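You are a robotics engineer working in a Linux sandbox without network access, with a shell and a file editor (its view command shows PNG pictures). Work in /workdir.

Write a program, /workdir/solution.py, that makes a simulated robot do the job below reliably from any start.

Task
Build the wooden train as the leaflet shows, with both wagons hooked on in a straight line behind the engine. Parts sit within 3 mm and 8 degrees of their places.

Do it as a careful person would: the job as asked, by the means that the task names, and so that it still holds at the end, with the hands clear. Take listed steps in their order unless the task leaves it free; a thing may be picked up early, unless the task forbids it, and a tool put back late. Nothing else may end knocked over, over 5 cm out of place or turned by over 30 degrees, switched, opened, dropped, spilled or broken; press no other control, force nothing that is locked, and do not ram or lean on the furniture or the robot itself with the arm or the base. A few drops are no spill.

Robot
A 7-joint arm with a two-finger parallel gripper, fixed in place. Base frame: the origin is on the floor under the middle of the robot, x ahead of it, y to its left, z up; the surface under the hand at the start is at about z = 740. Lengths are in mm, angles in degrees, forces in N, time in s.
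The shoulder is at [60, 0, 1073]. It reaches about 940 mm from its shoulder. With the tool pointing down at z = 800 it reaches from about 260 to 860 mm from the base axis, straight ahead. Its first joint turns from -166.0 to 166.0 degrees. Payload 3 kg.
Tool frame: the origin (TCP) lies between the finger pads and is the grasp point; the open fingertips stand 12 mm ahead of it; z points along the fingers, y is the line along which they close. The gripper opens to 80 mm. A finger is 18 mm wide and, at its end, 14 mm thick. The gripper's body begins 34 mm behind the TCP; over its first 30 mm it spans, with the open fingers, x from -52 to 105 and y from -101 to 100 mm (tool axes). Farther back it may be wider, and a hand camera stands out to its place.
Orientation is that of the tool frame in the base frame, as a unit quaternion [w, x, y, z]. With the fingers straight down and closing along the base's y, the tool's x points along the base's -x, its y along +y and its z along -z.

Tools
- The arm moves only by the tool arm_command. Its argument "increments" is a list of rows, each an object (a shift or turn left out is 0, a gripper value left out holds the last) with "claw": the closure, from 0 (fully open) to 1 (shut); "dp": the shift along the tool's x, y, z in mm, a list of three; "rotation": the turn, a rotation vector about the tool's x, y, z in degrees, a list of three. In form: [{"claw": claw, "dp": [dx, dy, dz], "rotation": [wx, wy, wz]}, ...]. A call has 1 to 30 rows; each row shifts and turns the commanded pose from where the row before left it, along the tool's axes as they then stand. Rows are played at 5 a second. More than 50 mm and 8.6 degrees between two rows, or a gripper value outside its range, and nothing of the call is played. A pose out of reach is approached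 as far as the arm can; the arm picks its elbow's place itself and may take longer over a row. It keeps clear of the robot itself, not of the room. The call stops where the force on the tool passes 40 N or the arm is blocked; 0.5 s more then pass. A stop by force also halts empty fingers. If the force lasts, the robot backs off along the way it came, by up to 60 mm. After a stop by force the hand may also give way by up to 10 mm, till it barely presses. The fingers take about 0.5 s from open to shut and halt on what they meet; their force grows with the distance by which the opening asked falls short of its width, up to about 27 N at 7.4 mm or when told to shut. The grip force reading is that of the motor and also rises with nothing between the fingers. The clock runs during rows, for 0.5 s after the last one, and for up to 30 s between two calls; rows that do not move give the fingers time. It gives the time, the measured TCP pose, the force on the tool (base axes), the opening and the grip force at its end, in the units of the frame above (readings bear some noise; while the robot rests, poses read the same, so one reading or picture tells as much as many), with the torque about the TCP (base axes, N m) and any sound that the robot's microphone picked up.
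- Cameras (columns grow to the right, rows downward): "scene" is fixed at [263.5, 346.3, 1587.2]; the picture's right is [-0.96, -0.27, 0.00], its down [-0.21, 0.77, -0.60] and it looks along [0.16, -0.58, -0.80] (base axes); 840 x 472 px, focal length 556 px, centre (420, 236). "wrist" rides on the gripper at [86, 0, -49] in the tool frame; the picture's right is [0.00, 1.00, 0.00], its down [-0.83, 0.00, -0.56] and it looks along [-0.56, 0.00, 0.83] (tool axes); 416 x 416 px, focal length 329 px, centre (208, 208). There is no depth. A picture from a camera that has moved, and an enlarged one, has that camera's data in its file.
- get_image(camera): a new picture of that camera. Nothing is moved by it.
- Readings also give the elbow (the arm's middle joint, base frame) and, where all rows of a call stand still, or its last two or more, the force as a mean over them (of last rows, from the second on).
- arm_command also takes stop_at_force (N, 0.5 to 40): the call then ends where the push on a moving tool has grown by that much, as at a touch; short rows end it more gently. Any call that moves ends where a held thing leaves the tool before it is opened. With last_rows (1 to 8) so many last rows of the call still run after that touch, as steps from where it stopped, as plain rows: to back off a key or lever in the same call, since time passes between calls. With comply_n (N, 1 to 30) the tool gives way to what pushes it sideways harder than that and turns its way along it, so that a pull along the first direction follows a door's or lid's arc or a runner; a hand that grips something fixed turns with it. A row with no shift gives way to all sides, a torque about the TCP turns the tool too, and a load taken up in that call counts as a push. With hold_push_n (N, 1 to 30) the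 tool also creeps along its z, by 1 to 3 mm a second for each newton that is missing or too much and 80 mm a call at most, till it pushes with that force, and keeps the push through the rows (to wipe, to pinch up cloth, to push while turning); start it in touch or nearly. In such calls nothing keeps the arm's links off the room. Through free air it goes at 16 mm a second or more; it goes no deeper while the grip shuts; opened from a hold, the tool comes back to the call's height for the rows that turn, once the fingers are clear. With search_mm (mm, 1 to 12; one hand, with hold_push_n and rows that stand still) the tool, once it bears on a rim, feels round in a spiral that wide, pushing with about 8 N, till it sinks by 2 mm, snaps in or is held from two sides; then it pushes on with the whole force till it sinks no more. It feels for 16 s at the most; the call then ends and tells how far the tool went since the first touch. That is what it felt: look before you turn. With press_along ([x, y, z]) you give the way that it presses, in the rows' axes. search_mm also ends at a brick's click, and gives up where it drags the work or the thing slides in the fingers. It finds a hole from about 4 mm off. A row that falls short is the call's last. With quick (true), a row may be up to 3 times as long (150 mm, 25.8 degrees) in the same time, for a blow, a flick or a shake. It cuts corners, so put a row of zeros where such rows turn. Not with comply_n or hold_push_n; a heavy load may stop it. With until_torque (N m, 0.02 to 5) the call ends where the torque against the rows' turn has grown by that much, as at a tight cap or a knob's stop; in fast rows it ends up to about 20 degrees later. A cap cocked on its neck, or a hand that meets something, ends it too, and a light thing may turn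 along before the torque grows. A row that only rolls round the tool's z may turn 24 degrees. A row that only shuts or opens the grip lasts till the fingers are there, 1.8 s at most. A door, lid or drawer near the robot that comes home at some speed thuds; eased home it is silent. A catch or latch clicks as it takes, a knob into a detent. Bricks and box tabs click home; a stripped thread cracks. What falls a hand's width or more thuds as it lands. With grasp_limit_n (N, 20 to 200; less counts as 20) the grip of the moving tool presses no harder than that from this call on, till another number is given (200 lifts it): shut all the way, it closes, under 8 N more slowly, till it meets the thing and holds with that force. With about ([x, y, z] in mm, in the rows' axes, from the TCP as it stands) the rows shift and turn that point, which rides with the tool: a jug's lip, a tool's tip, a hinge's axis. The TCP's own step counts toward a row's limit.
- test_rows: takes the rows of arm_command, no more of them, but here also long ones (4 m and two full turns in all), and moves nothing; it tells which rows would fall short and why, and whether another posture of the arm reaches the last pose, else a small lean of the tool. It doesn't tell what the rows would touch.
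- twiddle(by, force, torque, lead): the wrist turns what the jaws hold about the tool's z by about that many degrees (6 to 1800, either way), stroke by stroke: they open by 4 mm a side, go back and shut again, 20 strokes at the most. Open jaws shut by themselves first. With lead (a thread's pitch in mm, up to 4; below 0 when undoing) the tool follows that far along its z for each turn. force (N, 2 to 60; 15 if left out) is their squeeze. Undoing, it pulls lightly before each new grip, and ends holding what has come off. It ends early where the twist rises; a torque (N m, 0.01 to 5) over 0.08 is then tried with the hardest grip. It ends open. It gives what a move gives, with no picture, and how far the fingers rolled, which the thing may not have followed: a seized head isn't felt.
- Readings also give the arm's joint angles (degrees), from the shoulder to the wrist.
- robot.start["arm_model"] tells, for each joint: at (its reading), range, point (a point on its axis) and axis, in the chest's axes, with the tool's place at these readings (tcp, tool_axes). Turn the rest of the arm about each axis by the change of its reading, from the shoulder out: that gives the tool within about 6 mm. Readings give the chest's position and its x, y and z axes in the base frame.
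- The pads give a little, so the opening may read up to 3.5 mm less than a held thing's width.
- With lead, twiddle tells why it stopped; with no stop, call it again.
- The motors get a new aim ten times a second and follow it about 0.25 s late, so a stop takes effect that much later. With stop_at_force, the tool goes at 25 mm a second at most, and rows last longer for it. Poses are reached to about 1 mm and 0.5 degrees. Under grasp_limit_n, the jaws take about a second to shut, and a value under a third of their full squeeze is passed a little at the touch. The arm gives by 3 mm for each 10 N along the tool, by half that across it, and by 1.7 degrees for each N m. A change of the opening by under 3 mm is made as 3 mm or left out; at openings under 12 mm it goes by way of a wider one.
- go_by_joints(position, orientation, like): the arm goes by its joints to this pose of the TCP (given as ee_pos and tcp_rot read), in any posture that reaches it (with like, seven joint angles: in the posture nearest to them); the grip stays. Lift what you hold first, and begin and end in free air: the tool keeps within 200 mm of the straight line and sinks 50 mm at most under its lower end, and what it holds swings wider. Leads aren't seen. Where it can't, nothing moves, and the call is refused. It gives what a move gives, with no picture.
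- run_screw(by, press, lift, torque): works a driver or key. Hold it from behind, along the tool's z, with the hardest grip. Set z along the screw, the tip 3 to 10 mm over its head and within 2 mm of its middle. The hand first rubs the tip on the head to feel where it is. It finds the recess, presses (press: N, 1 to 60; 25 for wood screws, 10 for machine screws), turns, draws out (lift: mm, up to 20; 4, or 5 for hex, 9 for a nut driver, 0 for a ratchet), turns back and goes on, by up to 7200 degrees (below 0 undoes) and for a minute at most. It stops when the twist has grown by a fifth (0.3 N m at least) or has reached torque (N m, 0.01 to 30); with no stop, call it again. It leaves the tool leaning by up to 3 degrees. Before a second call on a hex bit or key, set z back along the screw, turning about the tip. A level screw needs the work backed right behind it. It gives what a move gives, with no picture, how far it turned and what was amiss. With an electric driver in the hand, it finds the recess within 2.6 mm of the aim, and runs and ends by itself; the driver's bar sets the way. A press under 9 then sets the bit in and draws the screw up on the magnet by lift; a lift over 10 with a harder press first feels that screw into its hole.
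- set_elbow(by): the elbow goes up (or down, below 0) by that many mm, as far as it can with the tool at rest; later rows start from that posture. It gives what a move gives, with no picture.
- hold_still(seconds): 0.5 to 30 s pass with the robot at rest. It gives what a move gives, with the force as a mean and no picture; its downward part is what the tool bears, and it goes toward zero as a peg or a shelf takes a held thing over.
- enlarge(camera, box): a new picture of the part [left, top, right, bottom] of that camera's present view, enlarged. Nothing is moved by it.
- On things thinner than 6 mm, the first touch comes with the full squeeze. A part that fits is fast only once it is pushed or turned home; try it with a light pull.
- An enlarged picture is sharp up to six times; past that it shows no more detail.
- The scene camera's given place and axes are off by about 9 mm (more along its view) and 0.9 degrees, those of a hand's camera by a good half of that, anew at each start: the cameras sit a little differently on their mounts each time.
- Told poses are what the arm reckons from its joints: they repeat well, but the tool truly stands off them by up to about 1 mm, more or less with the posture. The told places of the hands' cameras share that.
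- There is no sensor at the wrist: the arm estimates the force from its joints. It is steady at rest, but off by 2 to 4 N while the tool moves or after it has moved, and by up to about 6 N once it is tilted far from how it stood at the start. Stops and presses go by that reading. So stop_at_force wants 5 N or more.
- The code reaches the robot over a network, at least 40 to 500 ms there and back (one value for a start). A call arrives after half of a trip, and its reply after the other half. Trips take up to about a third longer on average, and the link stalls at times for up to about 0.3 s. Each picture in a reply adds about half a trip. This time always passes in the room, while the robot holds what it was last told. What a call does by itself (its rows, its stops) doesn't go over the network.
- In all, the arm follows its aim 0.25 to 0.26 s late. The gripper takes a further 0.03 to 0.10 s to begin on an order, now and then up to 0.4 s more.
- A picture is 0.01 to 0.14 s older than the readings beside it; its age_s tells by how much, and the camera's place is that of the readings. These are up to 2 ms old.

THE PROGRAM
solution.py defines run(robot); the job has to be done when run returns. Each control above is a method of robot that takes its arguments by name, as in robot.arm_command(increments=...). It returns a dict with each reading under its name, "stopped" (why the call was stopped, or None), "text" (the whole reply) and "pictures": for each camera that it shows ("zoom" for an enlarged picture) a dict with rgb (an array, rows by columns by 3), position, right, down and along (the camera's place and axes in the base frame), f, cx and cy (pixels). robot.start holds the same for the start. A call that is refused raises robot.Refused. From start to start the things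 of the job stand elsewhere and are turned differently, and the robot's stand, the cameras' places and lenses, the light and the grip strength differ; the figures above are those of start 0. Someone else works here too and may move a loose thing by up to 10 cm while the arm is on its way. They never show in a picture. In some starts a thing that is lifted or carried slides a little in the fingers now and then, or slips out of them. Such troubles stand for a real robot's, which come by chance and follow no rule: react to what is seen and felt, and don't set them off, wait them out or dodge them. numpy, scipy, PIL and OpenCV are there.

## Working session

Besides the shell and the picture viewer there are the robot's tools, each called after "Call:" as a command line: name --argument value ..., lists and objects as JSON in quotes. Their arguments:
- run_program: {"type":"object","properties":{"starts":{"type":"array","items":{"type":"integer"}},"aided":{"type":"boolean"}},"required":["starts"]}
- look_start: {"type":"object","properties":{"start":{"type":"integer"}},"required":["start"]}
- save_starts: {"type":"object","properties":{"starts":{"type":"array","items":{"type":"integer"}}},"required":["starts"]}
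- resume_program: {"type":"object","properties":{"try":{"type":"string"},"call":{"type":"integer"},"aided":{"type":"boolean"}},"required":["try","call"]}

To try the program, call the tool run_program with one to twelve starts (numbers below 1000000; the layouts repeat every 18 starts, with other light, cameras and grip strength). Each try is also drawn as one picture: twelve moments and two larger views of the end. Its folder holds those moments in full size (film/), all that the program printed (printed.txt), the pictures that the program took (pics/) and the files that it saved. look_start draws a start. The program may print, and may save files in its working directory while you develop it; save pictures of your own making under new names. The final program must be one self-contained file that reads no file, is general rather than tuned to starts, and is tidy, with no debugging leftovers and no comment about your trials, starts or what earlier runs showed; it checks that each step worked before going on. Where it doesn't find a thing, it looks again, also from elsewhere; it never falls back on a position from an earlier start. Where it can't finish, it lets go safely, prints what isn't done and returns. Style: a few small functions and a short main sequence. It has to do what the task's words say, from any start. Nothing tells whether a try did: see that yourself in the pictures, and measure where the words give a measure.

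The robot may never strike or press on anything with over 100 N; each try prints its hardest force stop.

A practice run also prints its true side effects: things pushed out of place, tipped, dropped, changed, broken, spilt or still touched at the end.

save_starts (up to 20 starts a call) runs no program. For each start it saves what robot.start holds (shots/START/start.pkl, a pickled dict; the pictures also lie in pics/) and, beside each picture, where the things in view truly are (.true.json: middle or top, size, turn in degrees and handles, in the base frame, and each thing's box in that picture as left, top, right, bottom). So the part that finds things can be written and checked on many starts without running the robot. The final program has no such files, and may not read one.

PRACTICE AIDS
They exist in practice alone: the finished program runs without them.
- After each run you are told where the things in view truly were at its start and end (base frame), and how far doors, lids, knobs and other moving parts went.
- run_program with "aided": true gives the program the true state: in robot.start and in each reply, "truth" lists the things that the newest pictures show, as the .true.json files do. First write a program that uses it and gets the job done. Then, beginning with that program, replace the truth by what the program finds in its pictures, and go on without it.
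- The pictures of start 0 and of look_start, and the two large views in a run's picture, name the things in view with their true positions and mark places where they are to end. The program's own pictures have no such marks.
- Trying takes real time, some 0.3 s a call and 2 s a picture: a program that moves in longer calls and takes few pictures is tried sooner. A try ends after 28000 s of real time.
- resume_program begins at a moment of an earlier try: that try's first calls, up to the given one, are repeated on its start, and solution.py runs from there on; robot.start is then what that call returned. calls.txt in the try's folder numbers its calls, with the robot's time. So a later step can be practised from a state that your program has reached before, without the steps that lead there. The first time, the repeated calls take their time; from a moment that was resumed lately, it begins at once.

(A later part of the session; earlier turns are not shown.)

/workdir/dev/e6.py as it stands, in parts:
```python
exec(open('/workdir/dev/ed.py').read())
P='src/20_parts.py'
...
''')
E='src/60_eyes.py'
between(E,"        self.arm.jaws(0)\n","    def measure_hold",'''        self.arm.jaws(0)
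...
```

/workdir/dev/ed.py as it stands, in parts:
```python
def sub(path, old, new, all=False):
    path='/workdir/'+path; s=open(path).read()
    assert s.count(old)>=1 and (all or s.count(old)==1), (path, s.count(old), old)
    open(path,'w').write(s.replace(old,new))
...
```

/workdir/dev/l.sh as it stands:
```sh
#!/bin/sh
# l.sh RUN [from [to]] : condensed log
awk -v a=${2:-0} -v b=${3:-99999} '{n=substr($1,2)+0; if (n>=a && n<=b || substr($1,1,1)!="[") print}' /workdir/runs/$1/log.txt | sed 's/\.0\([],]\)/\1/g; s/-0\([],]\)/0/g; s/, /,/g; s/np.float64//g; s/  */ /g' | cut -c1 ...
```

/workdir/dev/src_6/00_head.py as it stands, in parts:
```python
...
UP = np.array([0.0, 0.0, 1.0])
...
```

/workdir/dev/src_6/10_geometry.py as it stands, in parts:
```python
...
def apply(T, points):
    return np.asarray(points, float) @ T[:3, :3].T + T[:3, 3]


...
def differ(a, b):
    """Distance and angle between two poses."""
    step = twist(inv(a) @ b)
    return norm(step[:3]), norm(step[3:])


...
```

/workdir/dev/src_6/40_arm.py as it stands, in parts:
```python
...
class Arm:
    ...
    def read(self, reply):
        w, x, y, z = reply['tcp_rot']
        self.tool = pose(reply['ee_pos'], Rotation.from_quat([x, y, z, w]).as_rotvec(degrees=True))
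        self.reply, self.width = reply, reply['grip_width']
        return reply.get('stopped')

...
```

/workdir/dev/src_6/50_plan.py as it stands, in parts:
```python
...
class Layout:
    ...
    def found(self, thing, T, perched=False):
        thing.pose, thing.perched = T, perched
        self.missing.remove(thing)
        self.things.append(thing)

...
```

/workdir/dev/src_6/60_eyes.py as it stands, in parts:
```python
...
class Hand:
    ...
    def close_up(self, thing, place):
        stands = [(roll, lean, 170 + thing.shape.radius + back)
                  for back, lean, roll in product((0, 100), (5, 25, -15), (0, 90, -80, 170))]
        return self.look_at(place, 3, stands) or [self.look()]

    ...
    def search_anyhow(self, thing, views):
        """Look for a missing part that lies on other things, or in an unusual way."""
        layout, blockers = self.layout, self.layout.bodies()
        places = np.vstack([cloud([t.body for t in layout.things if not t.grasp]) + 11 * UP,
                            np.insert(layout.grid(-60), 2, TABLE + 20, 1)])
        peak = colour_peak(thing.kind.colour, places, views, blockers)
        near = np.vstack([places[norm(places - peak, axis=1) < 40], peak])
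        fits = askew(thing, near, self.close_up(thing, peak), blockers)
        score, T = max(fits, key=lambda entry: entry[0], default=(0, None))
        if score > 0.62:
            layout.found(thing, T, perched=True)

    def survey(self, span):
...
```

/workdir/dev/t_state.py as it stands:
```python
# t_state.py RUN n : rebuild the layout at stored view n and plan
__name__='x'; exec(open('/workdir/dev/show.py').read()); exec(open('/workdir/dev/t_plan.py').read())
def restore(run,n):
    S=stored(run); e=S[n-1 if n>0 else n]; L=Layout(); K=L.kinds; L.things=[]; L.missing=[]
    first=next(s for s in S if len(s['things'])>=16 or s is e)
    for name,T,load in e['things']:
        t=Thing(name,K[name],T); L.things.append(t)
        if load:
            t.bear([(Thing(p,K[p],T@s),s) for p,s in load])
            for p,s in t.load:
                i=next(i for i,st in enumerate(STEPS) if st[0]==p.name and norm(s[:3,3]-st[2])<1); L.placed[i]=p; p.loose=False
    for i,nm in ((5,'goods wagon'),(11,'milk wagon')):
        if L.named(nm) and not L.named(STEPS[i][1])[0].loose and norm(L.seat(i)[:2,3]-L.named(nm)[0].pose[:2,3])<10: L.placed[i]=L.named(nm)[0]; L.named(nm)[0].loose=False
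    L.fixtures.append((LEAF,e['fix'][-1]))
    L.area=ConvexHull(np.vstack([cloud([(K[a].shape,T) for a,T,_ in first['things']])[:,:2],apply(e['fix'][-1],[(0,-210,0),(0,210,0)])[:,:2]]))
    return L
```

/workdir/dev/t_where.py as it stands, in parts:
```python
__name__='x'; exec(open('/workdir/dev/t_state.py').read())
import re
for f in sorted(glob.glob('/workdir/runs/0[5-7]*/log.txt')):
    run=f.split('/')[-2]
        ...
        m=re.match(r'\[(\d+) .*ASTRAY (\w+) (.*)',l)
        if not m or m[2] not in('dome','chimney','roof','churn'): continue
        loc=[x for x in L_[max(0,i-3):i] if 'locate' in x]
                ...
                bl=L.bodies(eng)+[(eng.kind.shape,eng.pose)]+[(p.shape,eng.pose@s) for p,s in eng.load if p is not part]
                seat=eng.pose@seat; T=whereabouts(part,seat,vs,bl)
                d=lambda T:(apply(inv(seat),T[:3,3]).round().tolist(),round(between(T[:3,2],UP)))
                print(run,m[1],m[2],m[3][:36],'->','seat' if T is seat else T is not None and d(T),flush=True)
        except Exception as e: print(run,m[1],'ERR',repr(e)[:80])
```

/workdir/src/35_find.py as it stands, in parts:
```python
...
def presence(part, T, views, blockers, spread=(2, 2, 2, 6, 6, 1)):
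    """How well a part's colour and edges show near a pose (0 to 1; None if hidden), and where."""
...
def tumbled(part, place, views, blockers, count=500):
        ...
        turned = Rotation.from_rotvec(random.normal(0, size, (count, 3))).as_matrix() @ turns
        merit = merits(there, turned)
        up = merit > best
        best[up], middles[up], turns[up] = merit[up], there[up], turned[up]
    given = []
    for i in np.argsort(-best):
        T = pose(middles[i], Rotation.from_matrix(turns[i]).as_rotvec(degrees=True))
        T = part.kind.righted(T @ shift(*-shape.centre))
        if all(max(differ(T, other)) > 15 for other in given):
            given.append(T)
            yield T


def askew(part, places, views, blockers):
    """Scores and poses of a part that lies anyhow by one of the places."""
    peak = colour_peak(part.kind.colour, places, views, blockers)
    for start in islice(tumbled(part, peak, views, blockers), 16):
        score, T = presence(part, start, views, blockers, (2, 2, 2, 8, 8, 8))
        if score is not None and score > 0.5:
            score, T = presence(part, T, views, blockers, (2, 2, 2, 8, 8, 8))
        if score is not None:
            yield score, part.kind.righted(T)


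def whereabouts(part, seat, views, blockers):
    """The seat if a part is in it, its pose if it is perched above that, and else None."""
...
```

```bash
cd /workdir; dev/l.sh 072_start88 285 620 | grep -v "travel\|close\|jaws\| move \|  find" | cut -c1-190 | awk 'NR<=75'
```

```text
[285 t623] descend 24 TOUCH 19.1 fix [0,-0.6,-0.2,-0.1,0,0.1] err [-0.6,0.1,-19.1,0,0.2,-0.2] F [1.7,0.7,2.4]
[286 t623] hold v111 [0,0.5,0.4,0,0 0] hidden
[286 t623] lowered False dome [-0.1,-0.2,15.2,-0.2,0.2,0.2]
[290 t629] hold v112 [0,0,0.3,-0.1,0 0 sup 0.74/0.74 n 1 sh 0.54 w 21.2
[290 t629] locate engine v[112] [-0.1,0.2,0,0.2,0.1,0.1] sup/ov [(0.63,0.92),(0.42,0.77)] sh 0.92
[292 t632] hold v113 [0,0.5,0.4,0,0 0 sup 0.86/0.86 n 1 sh 0.49 w 21.2
[292 t632] locate engine v[112,113] [0.3,-0.2,0 -0.2,0 -0.2] sup/ov [(0.69,0.94),(0.32,0.75)] sh 0.92
[293 t636] descend 24 TOUCH 5.1 fix [0.2,-0.5,0.1,-0.1,0,0.2] err [0.3,-0.1,-5.2,0.1,0.1,-0.1] F [0.8,0.3,-0.3]
[294 t636] hold v114 [0,0.5,0.4,0,0 0 hidden
[294 t636] lowered True dome [-0.9,-0.5,1.4,-0.1,0.1,0.1]
[295 t636] SOUND heard: thud
[298 t642] locate engine v[115] [0.5,0.6,1.1,0.3,0.6,-0.3] sup/ov [(0.63,0.83),(0.41,0.71)] sh 0.94
[305 t662] locate engine v[116,117,118] [-0.1,-0.6,-0.4,-0.3,0 0] sup/ov [(0.62,0.78),(0.39,0.69)] sh 1.00
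[305 t662] ASTRAY chimney False
[305 t662] inspected 118 boiler 0.78,cab 0.77,roof 0.79,chimne 0.10,dome 0.63
[312 t689] find chimney 3 [(0.6,447,426,747,100,1),(0.59,441,465,785,21,2),(0.58,441,465,785,-159,2)]
[319 t712] find chimney 3 [(0.69,441,468,785,2,2),(0.69,441,468,785,-178,2),(0.68,441,468,785,13,2)]
[319 t712] parking chimney 1313 [380.2,169.1,785.2,154.2,-92.9,0
[319 t712] MOVE 3 chimney PARK cost 1313 grip [0 -2,20] 24 p13 a0 from [51,605,765,56,-15,-22] to [28,364,765,15,-26,-7]
[322 t747] locate chimney v[125] [0.1,0 0.2,0 0 -0.1] sup/ov [(0.73,0.55)] sh 1.00
[324 t750] locate chimney v[125,126] [0 0.2,0.4,0,0,0.5] sup/ov [(0.76,0.61)] sh 1.00
[325 t754] descend 44.4 fix [0 0,0.5,-0.2,0 0.4] err [-0.7,0.3,0 -0.1,-0.1,0.2] F [0.7,-0.7,1.7]
[328 t757] hold v127 [-0.3,0.2,0.3,0.1,0 0 sup 0.64/0.61 n 28 sh 0.47 w 17.6
[330 t762] hold v128 [-0.2,0.1,0.3,0,-0.1,-0.1] sup 0.65/0.64 n 28 sh 0.47 w 17.6
[332 t765] hold v129 [-0.2,0.1,0.3,0 -0.2,-0.1] sup 0.61/0.60 n 28 sh 0.47 w 17.6
[333 t768] descend 23 TOUCH 1.8 fix [0 0,0,0,-0.1,0] err [0.9,0.7,-1.7,-0.3,0,0] F [-0.1,0,2.1]
[334 t768] hold v130 [-0.2,0.1,0.4,0,-0.1,-0.1] sup 0.61/0.60 n 28 sh 0.47 w 17.6
[334 t768] lowered True chimney [0 0.2,0.9,0 -0.2,0.2]
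[338 t776] locate chimney v[131] [-0.3,0.2,-0.5,0.1,0.2,0.1] sup/ov [(0.58,0.59)] sh 1.00
[338 t776] parking chimney 668 [455.2,79.1,757.3,-83.5,68.4,73.4]
[338 t776] MOVE 3 chimney PARK cost 668 grip [-3,0,19] 24 p13 a0 from [28,362,766,89,-1,-60] to [14,404,758,87,1,23]
[342 t794] locate chimney v[132] [0.4,-0.3,0.2,0 0 0] sup/ov [(0.76,0.56)] sh 1.00
[344 t797] locate chimney v[132,133] [0.2,0.2,-0.3,0 0 -0.8] sup/ov [(0.82,0.57)] sh 1.00
[345 t801] descend 43.3 fix [0.4,0.3,0 0.7,0 -0.4] err [0.9,0.1,0.6,-0.1,0.1,0.2] F [-0.6,0.3,2.7]
[348 t804] hold v134 [0.1,0.5,-0.2,0.1,-0.1,-0.1] sup 0.82/0.82 n 1 sh 0.66 w 16.9
[350 t809] hold v135 [0.3,0.2,0,-0.6,-0.5,-0.1] sup 0.83/0.83 n 1 sh 0.66 w 16.9
[350 t809] strangers [[-226,954,750],[-1124,2031,750],[-1057,2130,750]]
[352 t811] hold v136 [0.2,0.2,0,-0.5,-0.5,-0.1] sup 0.83/0.83 n 1 sh 0.66 w 16.9
[353 t814] descend 23 TOUCH 0.8 fix [0,0,0,0 0 0 err [-0.4,1.7,-0.7,-0.5,-0.3,0 F [0.7,2.4,1.7]
[354 t814] hold v137 [0.5,0.4,0.1,0.5,-0.1,0.1] sup 0.73/0.73 n 1 sh 0.66 w 17.3
[354 t814] lowered True chimney [2.3,1.2,-0.2,0.9,0.1,0.5]
[358 t821] locate chimney v[138] [9,-0.5,-2.1,-0.1,-14.1,-0.4] sup/ov [(0.76,0.77)] sh 1.00
[358 t821] parking chimney 77 [455.2,79.1,740,0,0,131.3]
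[358 t821] MOVE 3 chimney PARK cost 77 grip [-5,0,42] 24 p13 a0 from [17,405,757,84,-5,-47] to [11,405,782,121,-18,31]
[362 t829] locate chimney v[139] [0.2,0.1,-0.2,-0.1,0 0] sup/ov [(0.72,0.86)] sh 1.00
[364 t831] locate chimney v[139,140] [0.8,-0.1,-0.5,0.7,0,-0.1] sup/ov [(0.73,0.89)] sh 1.00
[365 t835] descend 31.4 fix [-0.3,-0.7,0.9,-0.5,0,0.5] err [-0.1,0.1,0.6,0.2,-0.1,-0.1] F [0,0.4,3.6]
[368 t838] hold v141 [0.4,0.6,0.1,0.8,0.2,-0.1] sup 0.86/0.86 n 1 sh 0.87 w 22.7
[370 t843] hold v142 [0.1,0.4,0.1,0.1,-0.1,0.2] sup 0.80/0.80 n 1 sh 0.87 w 22.7
[370 t843] strangers [[126,148,750],[85,298,750],[247,577,750],[-24320,90255,7060],[-20304,92677,4874],[-18592,95236,7152],[-86591,39099,12338]]
[372 t845] hold v143 [0.1,0.4,0.2,0.1,-0.1,0.2] sup 0.85/0.85 n 1 sh 0.87 w 22.7
[373 t848] descend 23 TOUCH 2.4 fix [0,0 0.1,0 0 0] err [-1.2,0.5,-2,0.3,0 -0.1] F [1.2,1.5,2.3]
[374 t848] hold v144 [0.1,0.4,0.2,0,-0.1,0.2] sup 0.83/0.83 n 1 sh 0.87 w 22.7
[374 t848] lowered True chimney [-1,-0.2,-0.7,-0.3,0.1,-0.1]
[378 t855] locate chimney v[145] [0.4,0.1,-1,0.3,-0.1,0.4] sup/ov [(0.8,0.85)] sh 1.00
[378 t855] MOVE 3 chimney seat cost 21 grip [0,0,50] 24 p13 a0 from [11,404,790,-15,0,0 to [48,554,845,-8,0 0
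[382 t864] locate chimney v[146] [1.2,-0.7,-0.6,0,0,-0.9] sup/ov [(0.83,0.89)] sh 1.00
[384 t866] locate chimney v[146,147] [0.4,0 -0.6,0 0,-0.4] sup/ov [(0.85,0.94)] sh 1.00
[385 t869] descend 19.7 fix [-0.4,0 0.6,0,0,0.4] err [-0.6,-0.1,-0.7,-0.2,-0.1,0 F [1.7,0.4,1]
[388 t872] hold v148 [0.1,0.7,0.4,0.6,0,-0.4] sup 0.79/0.79 n 1 sh 0.84 w 22.7
[390 t877] hold v149 [0.1,0.7,0.3,0.5,-0.1,-0.3] sup 0.75/0.75 n 1 sh 0.84 w 22.7
[390 t877] locate engine v[149] [-0.3,0 0.7,0.1,-0.1,0.2] sup/ov [(0.68,0.84),(0.41,0.78)] sh 1.00
[390 t877] strangers [[570,874,750]]
[392 t880] hold v150 [0.1,0.6,0.3,0.4,0 -0.2] sup 0.71/0.71 n 1 sh 0.84 w 22.7
[392 t880] locate engine v[149,150] [-0.2,-0.2,0,0 0,0.1] sup/ov [(0.56,0.82),(0.35,0.81)] sh 1.00
[393 t884] descend 24 fix [0.2,0.2,0 -0.1,0,0] err [0.1,0.1,-1.9,0.2,0.1,0.1] F [0.5,0.2,3.3]
[394 t884] hold v151 [0.1,0.6,0.3,0.4,0 -0.2] hidden
[394 t884] lowered True chimney [-0.2,-0.7,-1.9,-0.3,0.1,0
[398 t890] locate engine v[152] [0.1,0.1,-0.1,0,0 0] sup/ov [(0.56,0.8),(0.31,0.78)] sh 0.98
[406 t912] locate engine v[153,154,155] [-0.1,0.2,-0.2,0.1,0.1,0] sup/ov [(0.53,0.79),(0.31,0.76)] sh 1.00
[406 t912] inspected 155 boiler 0.83,cab 0.79,roof 0.76,dome 0.73,chimne 0.57
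[406 t912] parking teal block 7 [515.2,64.1,740,0,0,8]
[406 t912] MOVE 5 teal block PARK cost 7 grip [0,0,16] 40 p13 a0 from [15,545,756,73,0,0] to [8,460,756,0,0,0
[409 t927] locate teal block v[156] [-1.1,0.7,-0.3,0,0,-1] sup/ov [(0.97,0.98)] sh 1.00
[411 t929] locate teal block v[156,157] [0.1,-0.1,-0.1,0 -0.1,0] sup/ov [(0.94,0.98)] sh 1.00
```

```bash
cd /workdir; python3 - <<'E'
s=open('dev/t_where.py').read()
s=s.replace("T=whereabouts(part,seat,vs,bl)","sc,T=max(askew(part,apply(seat,part.shape.skin+8*UP),vs,bl),key=lambda e:e[0],default=(0,None)); tr=[(np.round(apply(inv(seat),t['centre'])).tolist(),t.get('tilt')) for t in S[ns[-1]-1].get('truth') or [] if NAMES.get(t['name'])==m[2]]")
s=s.replace("'->',","'->',round(sc,2),tr,").replace("'roof','churn'","'roof'")
open('dev/t_where2.py','w').write(s)
E
timeout 560 python3 dev/t_where2.py
```

```text
058_start1 313 chimney [-3.7, -1.0, 7.0, -20.8, 20.8, 0.1] -> 0.68 [([4.0, 6.0, 27.0], 29)] ([-4.0, -2.0, 7.0], 30)
058_start1 313 dome False -> 0.27 [([185.0, -111.0, -44.0], 90)] ([-36.0, -0.0, 54.0], 172)
058_start1 333 chimney [-2.6, -0.2, 6.2, -18.8, 19.2, 0.1] -> 0.73 [([4.0, 6.0, 27.0], 29)] ([-3.0, -2.0, 7.0], 30)
058_start1 354 chimney [-2.3, -1.3, 6.3, -21.2, 18.6, -0.4] -> 0.74 [([4.0, 7.0, 27.0], 29)] ([-4.0, -2.0, 7.0], 30)
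058_start1 551 chimney False -> 0.26 [([-60.0, 80.0, -36.0], 42)] ([-24.0, 14.0, 40.0], 153)
058_start1 551 dome False -> 0.38 [([80.0, 154.0, -45.0], 90)] ([13.0, -11.0, 31.0], 147)
058_start16 118 chimney False -> 0.3 [([-97.0, 75.0, -45.0], 83)] ([48.0, -35.0, 41.0], 161)
058_start16 197 chimney False -> 0.21 [([82.0, -92.0, -46.0], 83)] ([16.0, -48.0, 60.0], 36)
058_start16 341 chimney [-2.0, -1.8, 6.6, -19.2, 18.3, -0.2] -> 0.68 [([5.0, 5.0, 27.0], 27)] ([-2.0, -2.0, 7.0], 27)
058_start16 388 chimney False -> 0.52 [([-132.0, -61.0, -46.0], 83)] ([32.0, -1.0, 36.0], 160)
058_start8 245 chimney False -> 0.67 [([-298.0, -54.0, -44.0], 83)] ([39.0, 12.0, 26.0], 150)
058_start9 306 chimney False -> 0.36 [([-252.0, 26.0, -47.0], 83)] ([57.0, -30.0, -1.0], 38)
059_start60 145 chimney [1.3, -2.6, 6.6, -20.4, -19.6, -0.1] -> 0.69 [] ([1.0, -3.0, 7.0], 28)
059_start61 140 chimney False -> 0.4 [] ([10.0, -3.0, 16.0], 154)
059_start61 271 chimney False -> 0.47 [] ([11.0, -12.0, -0.0], 154)
059_start61 271 dome False -> 0.24 [] ([-40.0, -1.0, 33.0], 174)
067_start72 252 chimney False -> 0.37 [([-54.0, 82.0, -46.0], 83)] ([-28.0, -2.0, -5.0], 151)
067_start72 252 dome False -> 0.64 [([-267.0, 113.0, -45.0], 90)] ([19.0, -1.0, 24.0], 161)
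067_start73 183 chimney False -> 0.54 [([-27.0, 45.0, -45.0], 83)] ([0.0, 18.0, -3.0], 140)
067_start73 183 dome False -> 0.44 [([-362.0, 37.0, -43.0], 90)] ([11.0, 21.0, -44.0], 23)
067_start73 583 chimney False -> 0.29 [([145.0, -57.0, -46.0], 83)] ([-1.0, -18.0, 8.0], 172)
067_start73 583 dome False -> 0.44 [([35.0, 169.0, -45.0], 90)] ([20.0, 15.0, -4.0], 168)
067_start80 939 dome [-2.7, -1.3, 12.8, 13.9, 25.5, -1.7] -> 0.77 [([5.0, -6.0, 28.0], 32)] ([-4.0, -1.0, 13.0], 32)
067_start80 982 chimney False -> 0.35 [([-124.0, -67.0, -46.0], 83)] ([28.0, -33.0, 11.0], 162)
067_start80 982 dome False -> 0.68 [([722.0, -1177.0, -781.0], 90)] ([21.0, 13.0, 13.0], 158)
068_start89 156 roof False -> 0.9 [([-16.0, 6.0, 11.0], 25)] ([-13.0, 6.0, 5.0], 25)
068_start89 156 chimney False -> 0.5 [([-117.0, 64.0, -46.0], 83)] ([49.0, 16.0, -11.0], 11)
072_start78 116 chimney False -> 0.47 [([-154.0, 186.0, -45.0], 83)] ([56.0, 6.0, -16.0], 46)
072_start78 268 chimney False -> 0.69 [([12.0, -1.0, 28.0], 40)] ([-3.0, 0.0, 11.0], 40)
072_start79 204 chimney False -> 0.31 [([-920.0, 63.0, -786.0], 83)] ([18.0, -1.0, 17.0], 152)
072_start79 204 dome False -> 0.27 [([-60.0, 125.0, -45.0], 90)] ([22.0, 6.0, -10.0], 31)
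072_start88 119 chimney False -> 0.55 [([-34.0, 7.0, -45.0], 83)] ([-13.0, 2.0, -15.0], 134)
072_start88 305 chimney False -> 0.49 [([-43.0, 43.0, -33.0], 180)] ([9.0, 2.0, 1.0], 139)
```

```bash
cd /workdir; dev/l.sh 072_start88 420 900 | grep -v "travel\|close\|jaws\| move " | cut -c1-210 | tail -42; grep -n -i "engine\|dome\|chimney" runs/072_start88/printed.txt | tail -5
```

```text
[872 t2043] hold v371 [-0.7,-0.9,-0.2,-0.4,0.3,0] sup 0.29/0.20 n 28 sh 0.63 w 9.7
[872 t2043] hold v372 [-0.7,-0.9,-0.2,-0.4,0.3,0] sup 0.28/0.18 n 28 sh 0.65 w 9.7
[872 t2043] hold v373 [-0.7,-0.9,-0.2,-0.4,0.3,0] sup 0.28/0.19 n 28 sh 0.64 w 9.7
[872 t2043] hold v374 [-0.7,-0.9,-0.2,-0.4,0.3,0] sup 0.25/0.15 n 28 sh 0.64 w 9.7
[872 t2043] hold v375 [-0.7,-0.9,-0.2,-0.4,0.3,0] sup 0.25/0.18 n 28 sh 0.64 w 9.7
[872 t2043] hold v376 [-0.7,-0.9,-0.2,-0.4,0.3,0] sup 0.25/0.15 n 28 sh 0.64 w 9.7
[872 t2043] hold v377 [-0.7,-0.9,-0.2,-0.4,0.3,0] sup 0.26/0.17 n 28 sh 0.64 w 9.7
[872 t2043] hold v378 [-0.7,-0.9,-0.2,-0.4,0.3,0] sup 0.28/0.19 n 28 sh 0.64 w 9.7
[872 t2043] hold v379 [-0.7,-0.9,-0.2,-0.4,0.3,0] sup 0.28/0.15 n 28 sh 0.65 w 9.7
[872 t2043] hold v380 [-0.7,-0.9,-0.2,-0.4,0.3,0] sup 0.25/0.16 n 28 sh 0.64 w 9.7
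[872 t2043] find engine 15 [(0.62,456,376,740,-53,0)]
[874 t2074] hold v381 [-0.7,-0.9,-0.2,-0.4,0.3,0] sup 0.26/0.16 n 28 sh 0.64 w 9.7
[876 t2079] hold v382 [-0.7,-0.9,-0.2,-0.4,0.3,0] sup 0.23/0.15 n 28 sh 0.64 w 9.7
[878 t2087] hold v383 [-0.7,-0.9,-0.2,-0.4,0.3,0] sup 0.25/0.14 n 28 sh 0.64 w 9.7
[878 t2087] find engine 3 []
 File "solution.py",line 2243,in run
 try: _run(_Rob(robot))
 ~~~~^^^^^^^^^^^^^
 File "solution.py",line 2175,in run
 give_up(hand)
 ~~~~~~~^^^^^^
 File "solution.py",line 2146,in give_up
 recover(hand) if hand.dropped else advance(hand,False)
 ~~~~~~~^^^^^^^^^^^^^
 File "solution.py",line 2060,in advance
 move,final = layout.parking(hand.held),False
 ~~~~~~~~~~~~~~^^^^^^^^^^^
 File "solution.py",line 2188,in new
 r=old(*a,**k)
 File "solution.py",line 1584,in parking
 spots = list(islice(self.spots(thing,reserved),8))
 File "solution.py",line 1522,in spots
 clouds = cloud(self.bodies(thing)),cloud(self.coming(len(STEPS)) + list(reserved))
 ~~~~~~~~~~~^^^^^^^^^^^^
 File "solution.py",line 1439,in coming
 return [(self.kinds[STEPS[step][0]].shape,self.seat(step))
 ~~~~~~~~~^^^^^^
 File "solution.py",line 1433,in seat
 if self.named(carrier)[0].loose:
 ~~~~~~~~~~~~~~~~~~~^^^
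IndexError: list index out of range

9:Trouble: cannot find: engine.
10:Trouble: cannot find: engine.
11:Trouble: cannot find: engine.
20:done 5 real 2569 cpu 741 ['chimney gone', '3:the fingers met something on their way down to the', '3:the chimney is not where it was', 'chimney gone', '5:the goods wagon has slid too far in the fingers', '5:cannot find: engine', '5:cannot find: engine', '5:cannot find: engine']
21:['5:cannot find: engine', '5:cannot find: engine', '5:cannot find: engine'] c8 dPOP
```

```bash
cd /workdir; python3 - <<'E'
s=open('dev/t_where2.py').read()
s=s.replace("import re\n","""import re,inspect
src=open('/workdir/src/35_find.py').read(); i=src.index('def tumbled'); j=src.index('def askew'); MER=[]
exec(src[i:j].replace('            yield T','            MER.append(round(float(best[i]/len(views)),2)); yield T'))
""")
s=s.replace("sc,T=max(askew(part,apply(seat,part.shape.skin+8*UP),vs,bl),key=lambda e:e[0],default=(0,None));","MER.clear(); sc,T,me=max(((a,b,MER[-1]) for a,b in askew(part,apply(seat,part.shape.skin+8*UP),vs,bl)),key=lambda e:e[0],default=(0,None,0));").replace("round(sc,2),tr,","round(sc,2),'merit',me,MER[0],MER[-1],").replace("m[3][:36]","m[3][:12]")
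open('dev/t_where3.py','w').write(s)
E
timeout 560 python3 dev/t_where3.py
```

```text
058_start1 313 chimney [-3.7, -1.0, -> 0.68 merit 0.21 0.22 0.16 ([-4.0, -2.0, 7.0], 30)
058_start1 313 dome False -> 0.27 merit -0.11 -0.1 -0.14 ([-36.0, -0.0, 54.0], 172)
058_start1 333 chimney [-2.6, -0.2, -> 0.73 merit 0.27 0.27 0.18 ([-3.0, -2.0, 7.0], 30)
058_start1 354 chimney [-2.3, -1.3, -> 0.74 merit 0.19 0.21 0.16 ([-4.0, -2.0, 7.0], 30)
058_start1 551 chimney False -> 0.26 merit -0.11 -0.08 -0.11 ([-24.0, 14.0, 40.0], 153)
058_start1 551 dome False -> 0.38 merit -0.17 -0.14 -0.19 ([13.0, -11.0, 31.0], 147)
058_start16 118 chimney False -> 0.3 merit -0.11 -0.1 -0.14 ([48.0, -35.0, 41.0], 161)
058_start16 197 chimney False -> 0.21 merit -0.12 -0.12 -0.25 ([16.0, -48.0, 60.0], 36)
058_start16 341 chimney [-2.0, -1.8, -> 0.68 merit 0.12 0.14 0.11 ([-2.0, -2.0, 7.0], 27)
058_start16 388 chimney False -> 0.52 merit -0.11 -0.09 -0.11 ([32.0, -1.0, 36.0], 160)
058_start8 245 chimney False -> 0.67 merit -0.09 -0.08 -0.12 ([39.0, 12.0, 26.0], 150)
058_start9 306 chimney False -> 0.36 merit -0.11 -0.09 -0.18 ([57.0, -30.0, -1.0], 38)
059_start60 145 chimney [1.3, -2.6,  -> 0.69 merit 0.18 0.19 0.12 ([1.0, -3.0, 7.0], 28)
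059_start61 140 chimney False -> 0.4 merit -0.09 -0.09 -0.2 ([10.0, -3.0, 16.0], 154)
059_start61 271 chimney False -> 0.47 merit -0.09 -0.08 -0.11 ([11.0, -12.0, -0.0], 154)
059_start61 271 dome False -> 0.24 merit -0.2 -0.2 -0.24 ([-40.0, -1.0, 33.0], 174)
067_start72 252 chimney False -> 0.37 merit 0.07 0.07 -0.04 ([-28.0, -2.0, -5.0], 151)
067_start72 252 dome False -> 0.64 merit -0.14 -0.12 -0.16 ([19.0, -1.0, 24.0], 161)
067_start73 183 chimney False -> 0.54 merit -0.05 0.04 -0.09 ([0.0, 18.0, -3.0], 140)
067_start73 183 dome False -> 0.44 merit -0.2 -0.2 -0.25 ([11.0, 21.0, -44.0], 23)
067_start73 583 chimney False -> 0.29 merit -0.09 -0.08 -0.14 ([-1.0, -18.0, 8.0], 172)
067_start73 583 dome False -> 0.44 merit -0.19 -0.17 -0.23 ([20.0, 15.0, -4.0], 168)
067_start80 939 dome [-2.7, -1.3, -> 0.77 merit 0.46 0.47 0.43 ([-4.0, -1.0, 13.0], 32)
067_start80 982 chimney False -> 0.35 merit -0.07 -0.07 -0.1 ([28.0, -33.0, 11.0], 162)
067_start80 982 dome False -> 0.68 merit -0.14 -0.11 -0.17 ([21.0, 13.0, 13.0], 158)
068_start89 156 roof False -> 0.9 merit 0.58 0.6 0.49 ([-13.0, 6.0, 5.0], 25)
068_start89 156 chimney False -> 0.5 merit 0.11 0.12 0.11 ([49.0, 16.0, -11.0], 11)
072_start78 116 chimney False -> 0.47 merit -0.09 -0.08 -0.11 ([56.0, 6.0, -16.0], 46)
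072_start78 268 chimney False -> 0.69 merit 0.22 0.24 0.18 ([-3.0, 0.0, 11.0], 40)
072_start79 204 chimney False -> 0.31 merit -0.09 -0.09 -0.17 ([18.0, -1.0, 17.0], 152)
072_start79 204 dome False -> 0.27 merit -0.14 -0.14 -0.24 ([22.0, 6.0, -10.0], 31)
072_start88 119 chimney False -> 0.55 merit 0.04 0.04 -0.1 ([-13.0, 2.0, -15.0], 134)
072_start88 305 chimney False -> 0.49 merit -0.08 -0.08 -0.12 ([9.0, 2.0, 1.0], 139)
```

```bash
cd /workdir; dev/l.sh 072_start88 420 520 | grep -v "travel\|close\|jaws\| move " | cut -c1-200 | awk '/MOVE 5 goods/{f=1} f' | head -36
```

```text
[425 t953] MOVE 5 goods wagon seat cost 25 grip [0,0,60] 10 p13 a0 from [4,819,800,170,12,-2] to [28,561,800,102,2,-11]
[429 t963] locate goods wagon v[163] [0.8,0.3,1.1,0.1,-0.1,-0.2] sup/ov [(0.84,0.89),(0.71,0.88)] sh 1.00
[431 t966] locate goods wagon v[163,164] [0.1,0 0,-0.1,0 0 sup/ov [(0.84,0.89),(0.76,0.9)] sh 1.00
[432 t971] descend 49.0 fix [0.1,-0.1,0,-0.1,0,0 err [0,0.6,-0.1,0 -0.2,-0.2] F [0,-0.4,1.6]
[435 t974] hold v165 [-0.8,-0.7,-0.4,-0.3,0.7,0 sup 0.78/0.78 n 1 sh 0.64 w 10.1
[437 t980] hold v166 [-0.7,-0.9,-0.2,-0.4,0.3,0] sup 0.87/0.87 n 1 sh 0.64 w 10.1
[437 t980] locate engine v[166] [0.6,-0.4,-0.3,-0.1,-0.1,-0.1] sup/ov [(0.57,0.83),(0.32,0.75)] sh 0.58
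[439 t984] hold v167 [-0.7,-0.9,-0.2,-0.4,0.3,0] sup 0.18/0.12 n 28 sh 0.64 w 10.1
[439 t984] glimpse engine 167 [0,0,0,0,0,0] 0.0 0.0
[439 t984] TROUBLE the goods wagon has slid too far in the fingers v167 [0.14,0] [0.55,0.5]
[442 t993] hold v168 [-0.7,-0.9,-0.2,-0.4,0.3,0] sup 0.21/0.13 n 28 sh 0.64 w 10.1
[444 t999] hold v169 [-0.7,-0.9,-0.2,-0.4,0.3,0] sup 0.20/0.16 n 28 sh 0.64 w 9.7
[446 t1006] hold v170 [-0.7,-0.9,-0.2,-0.4,0.3,0] sup 0.24/0.14 n 28 sh 0.64 w 9.7
[446 t1006] LOST engine
[446 t1006] find engine 3 [(0.68,456,376,740,-55,0)]
[448 t1014] hold v171 [-0.7,-0.9,-0.2,-0.4,0.3,0] sup 0.22/0.15 n 28 sh 0.64 w 9.7
[450 t1019] hold v172 [-0.7,-0.9,-0.2,-0.4,0.3,0] sup 0.18/0.11 n 28 sh 0.64 w 9.7
[452 t1027] hold v173 [-0.7,-0.9,-0.2,-0.4,0.3,0] sup 0.22/0.15 n 28 sh 0.64 w 9.7
[452 t1027] find engine 3 [(0,452,375,740,-52,0)]
[476 t1062] hold v174 [-0.7,-0.9,-0.2,-0.4,0.3,0] sup 0.19/0.14 n 28 sh 0.64 w 9.7
[476 t1062] hold v175 [-0.7,-0.9,-0.2,-0.4,0.3,0] sup 0.21/0.17 n 28 sh 0.64 w 9.7
[476 t1062] hold v176 [-0.7,-0.9,-0.2,-0.4,0.3,0] sup 0.25/0.17 n 28 sh 0.64 w 9.7
[476 t1062] hold v177 [-0.7,-0.9,-0.2,-0.4,0.3,0] sup 0.22/0.15 n 28 sh 0.64 w 9.7
[476 t1062] hold v178 [-0.7,-0.9,-0.2,-0.4,0.3,0] sup 0.22/0.14 n 28 sh 0.64 w 9.7
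[476 t1062] hold v179 [-0.7,-0.9,-0.2,-0.4,0.3,0] sup 0.18/0.14 n 28 sh 0.64 w 9.7
[476 t1062] hold v180 [-0.7,-0.9,-0.2,-0.4,0.3,0] sup 0.22/0.12 n 28 sh 0.64 w 9.7
[476 t1062] hold v181 [-0.7,-0.9,-0.2,-0.4,0.3,0] sup 0.19/0.15 n 28 sh 0.64 w 9.7
[476 t1062] hold v182 [-0.7,-0.9,-0.2,-0.4,0.3,0] sup 0.21/0.14 n 28 sh 0.64 w 9.7
[476 t1062] hold v183 [-0.7,-0.9,-0.2,-0.4,0.3,0] sup 0.26/0.15 n 28 sh 0.64 w 9.7
[476 t1062] hold v184 [-0.7,-0.9,-0.2,-0.4,0.3,0] sup 0.21/0.15 n 28 sh 0.64 w 9.7
[476 t1062] hold v185 [-0.7,-0.9,-0.2,-0.4,0.3,0] sup 0.20/0.15 n 28 sh 0.64 w 9.7
[476 t1062] find engine 15 [(0.67,456,376,740,-53,0),(0.66,456,376,740,-55,0)]
[478 t1086] hold v186 [-0.7,-0.9,-0.2,-0.4,0.3,0] sup 0.17/0.11 n 28 sh 0.64 w 9.7
[480 t1092] hold v187 [-0.7,-0.9,-0.2,-0.4,0.3,0] sup 0.16/0.06 n 28 sh 0.64 w 9.7
[482 t1100] hold v188 [-0.7,-0.9,-0.2,-0.4,0.3,0] sup 0.20/0.10 n 28 sh 0.64 w 9.7
[482 t1100] find engine 3 []
```

```bash
cd /workdir; python3 - <<'E'
exec(open('/workdir/dev/ed.py').read())
sub('src/35_find.py',"        if all(max(differ(T, other)) > 15 for other in given):","        if best[i] > 0 and all(max(differ(T, other)) > 15 for other in given):")
sub('src/35_find.py','''        if score is not None and score > 0.5:
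            score, T = presence(part, T, views, blockers, (2, 2, 2, 8, 8, 8))
        if score is not None:
''','''        if (score or 0) > 0.5:
            score, T = presence(part, T, views, blockers, (2, 2, 2, 8, 8, 8))
        if (score or 0) > 0.6:
''')
sub('src/60_eyes.py','''        fits = askew(thing, near, self.close_up(thing, peak), blockers)
        score, T = max(fits, key=lambda entry: entry[0], default=(0, None))
        if score > 0.62:
            layout.found(thing, T, perched=True)
''','''        fits = list(askew(thing, near, self.close_up(thing, peak), blockers))
        if fits:
            layout.found(thing, max(fits, key=lambda entry: entry[0])[1], perched=True)
''')
E
K=1 C=4 python3 dev/m.py 072_start88:166,167,168,170,171,172,173,186
```

```text
(no output)
```

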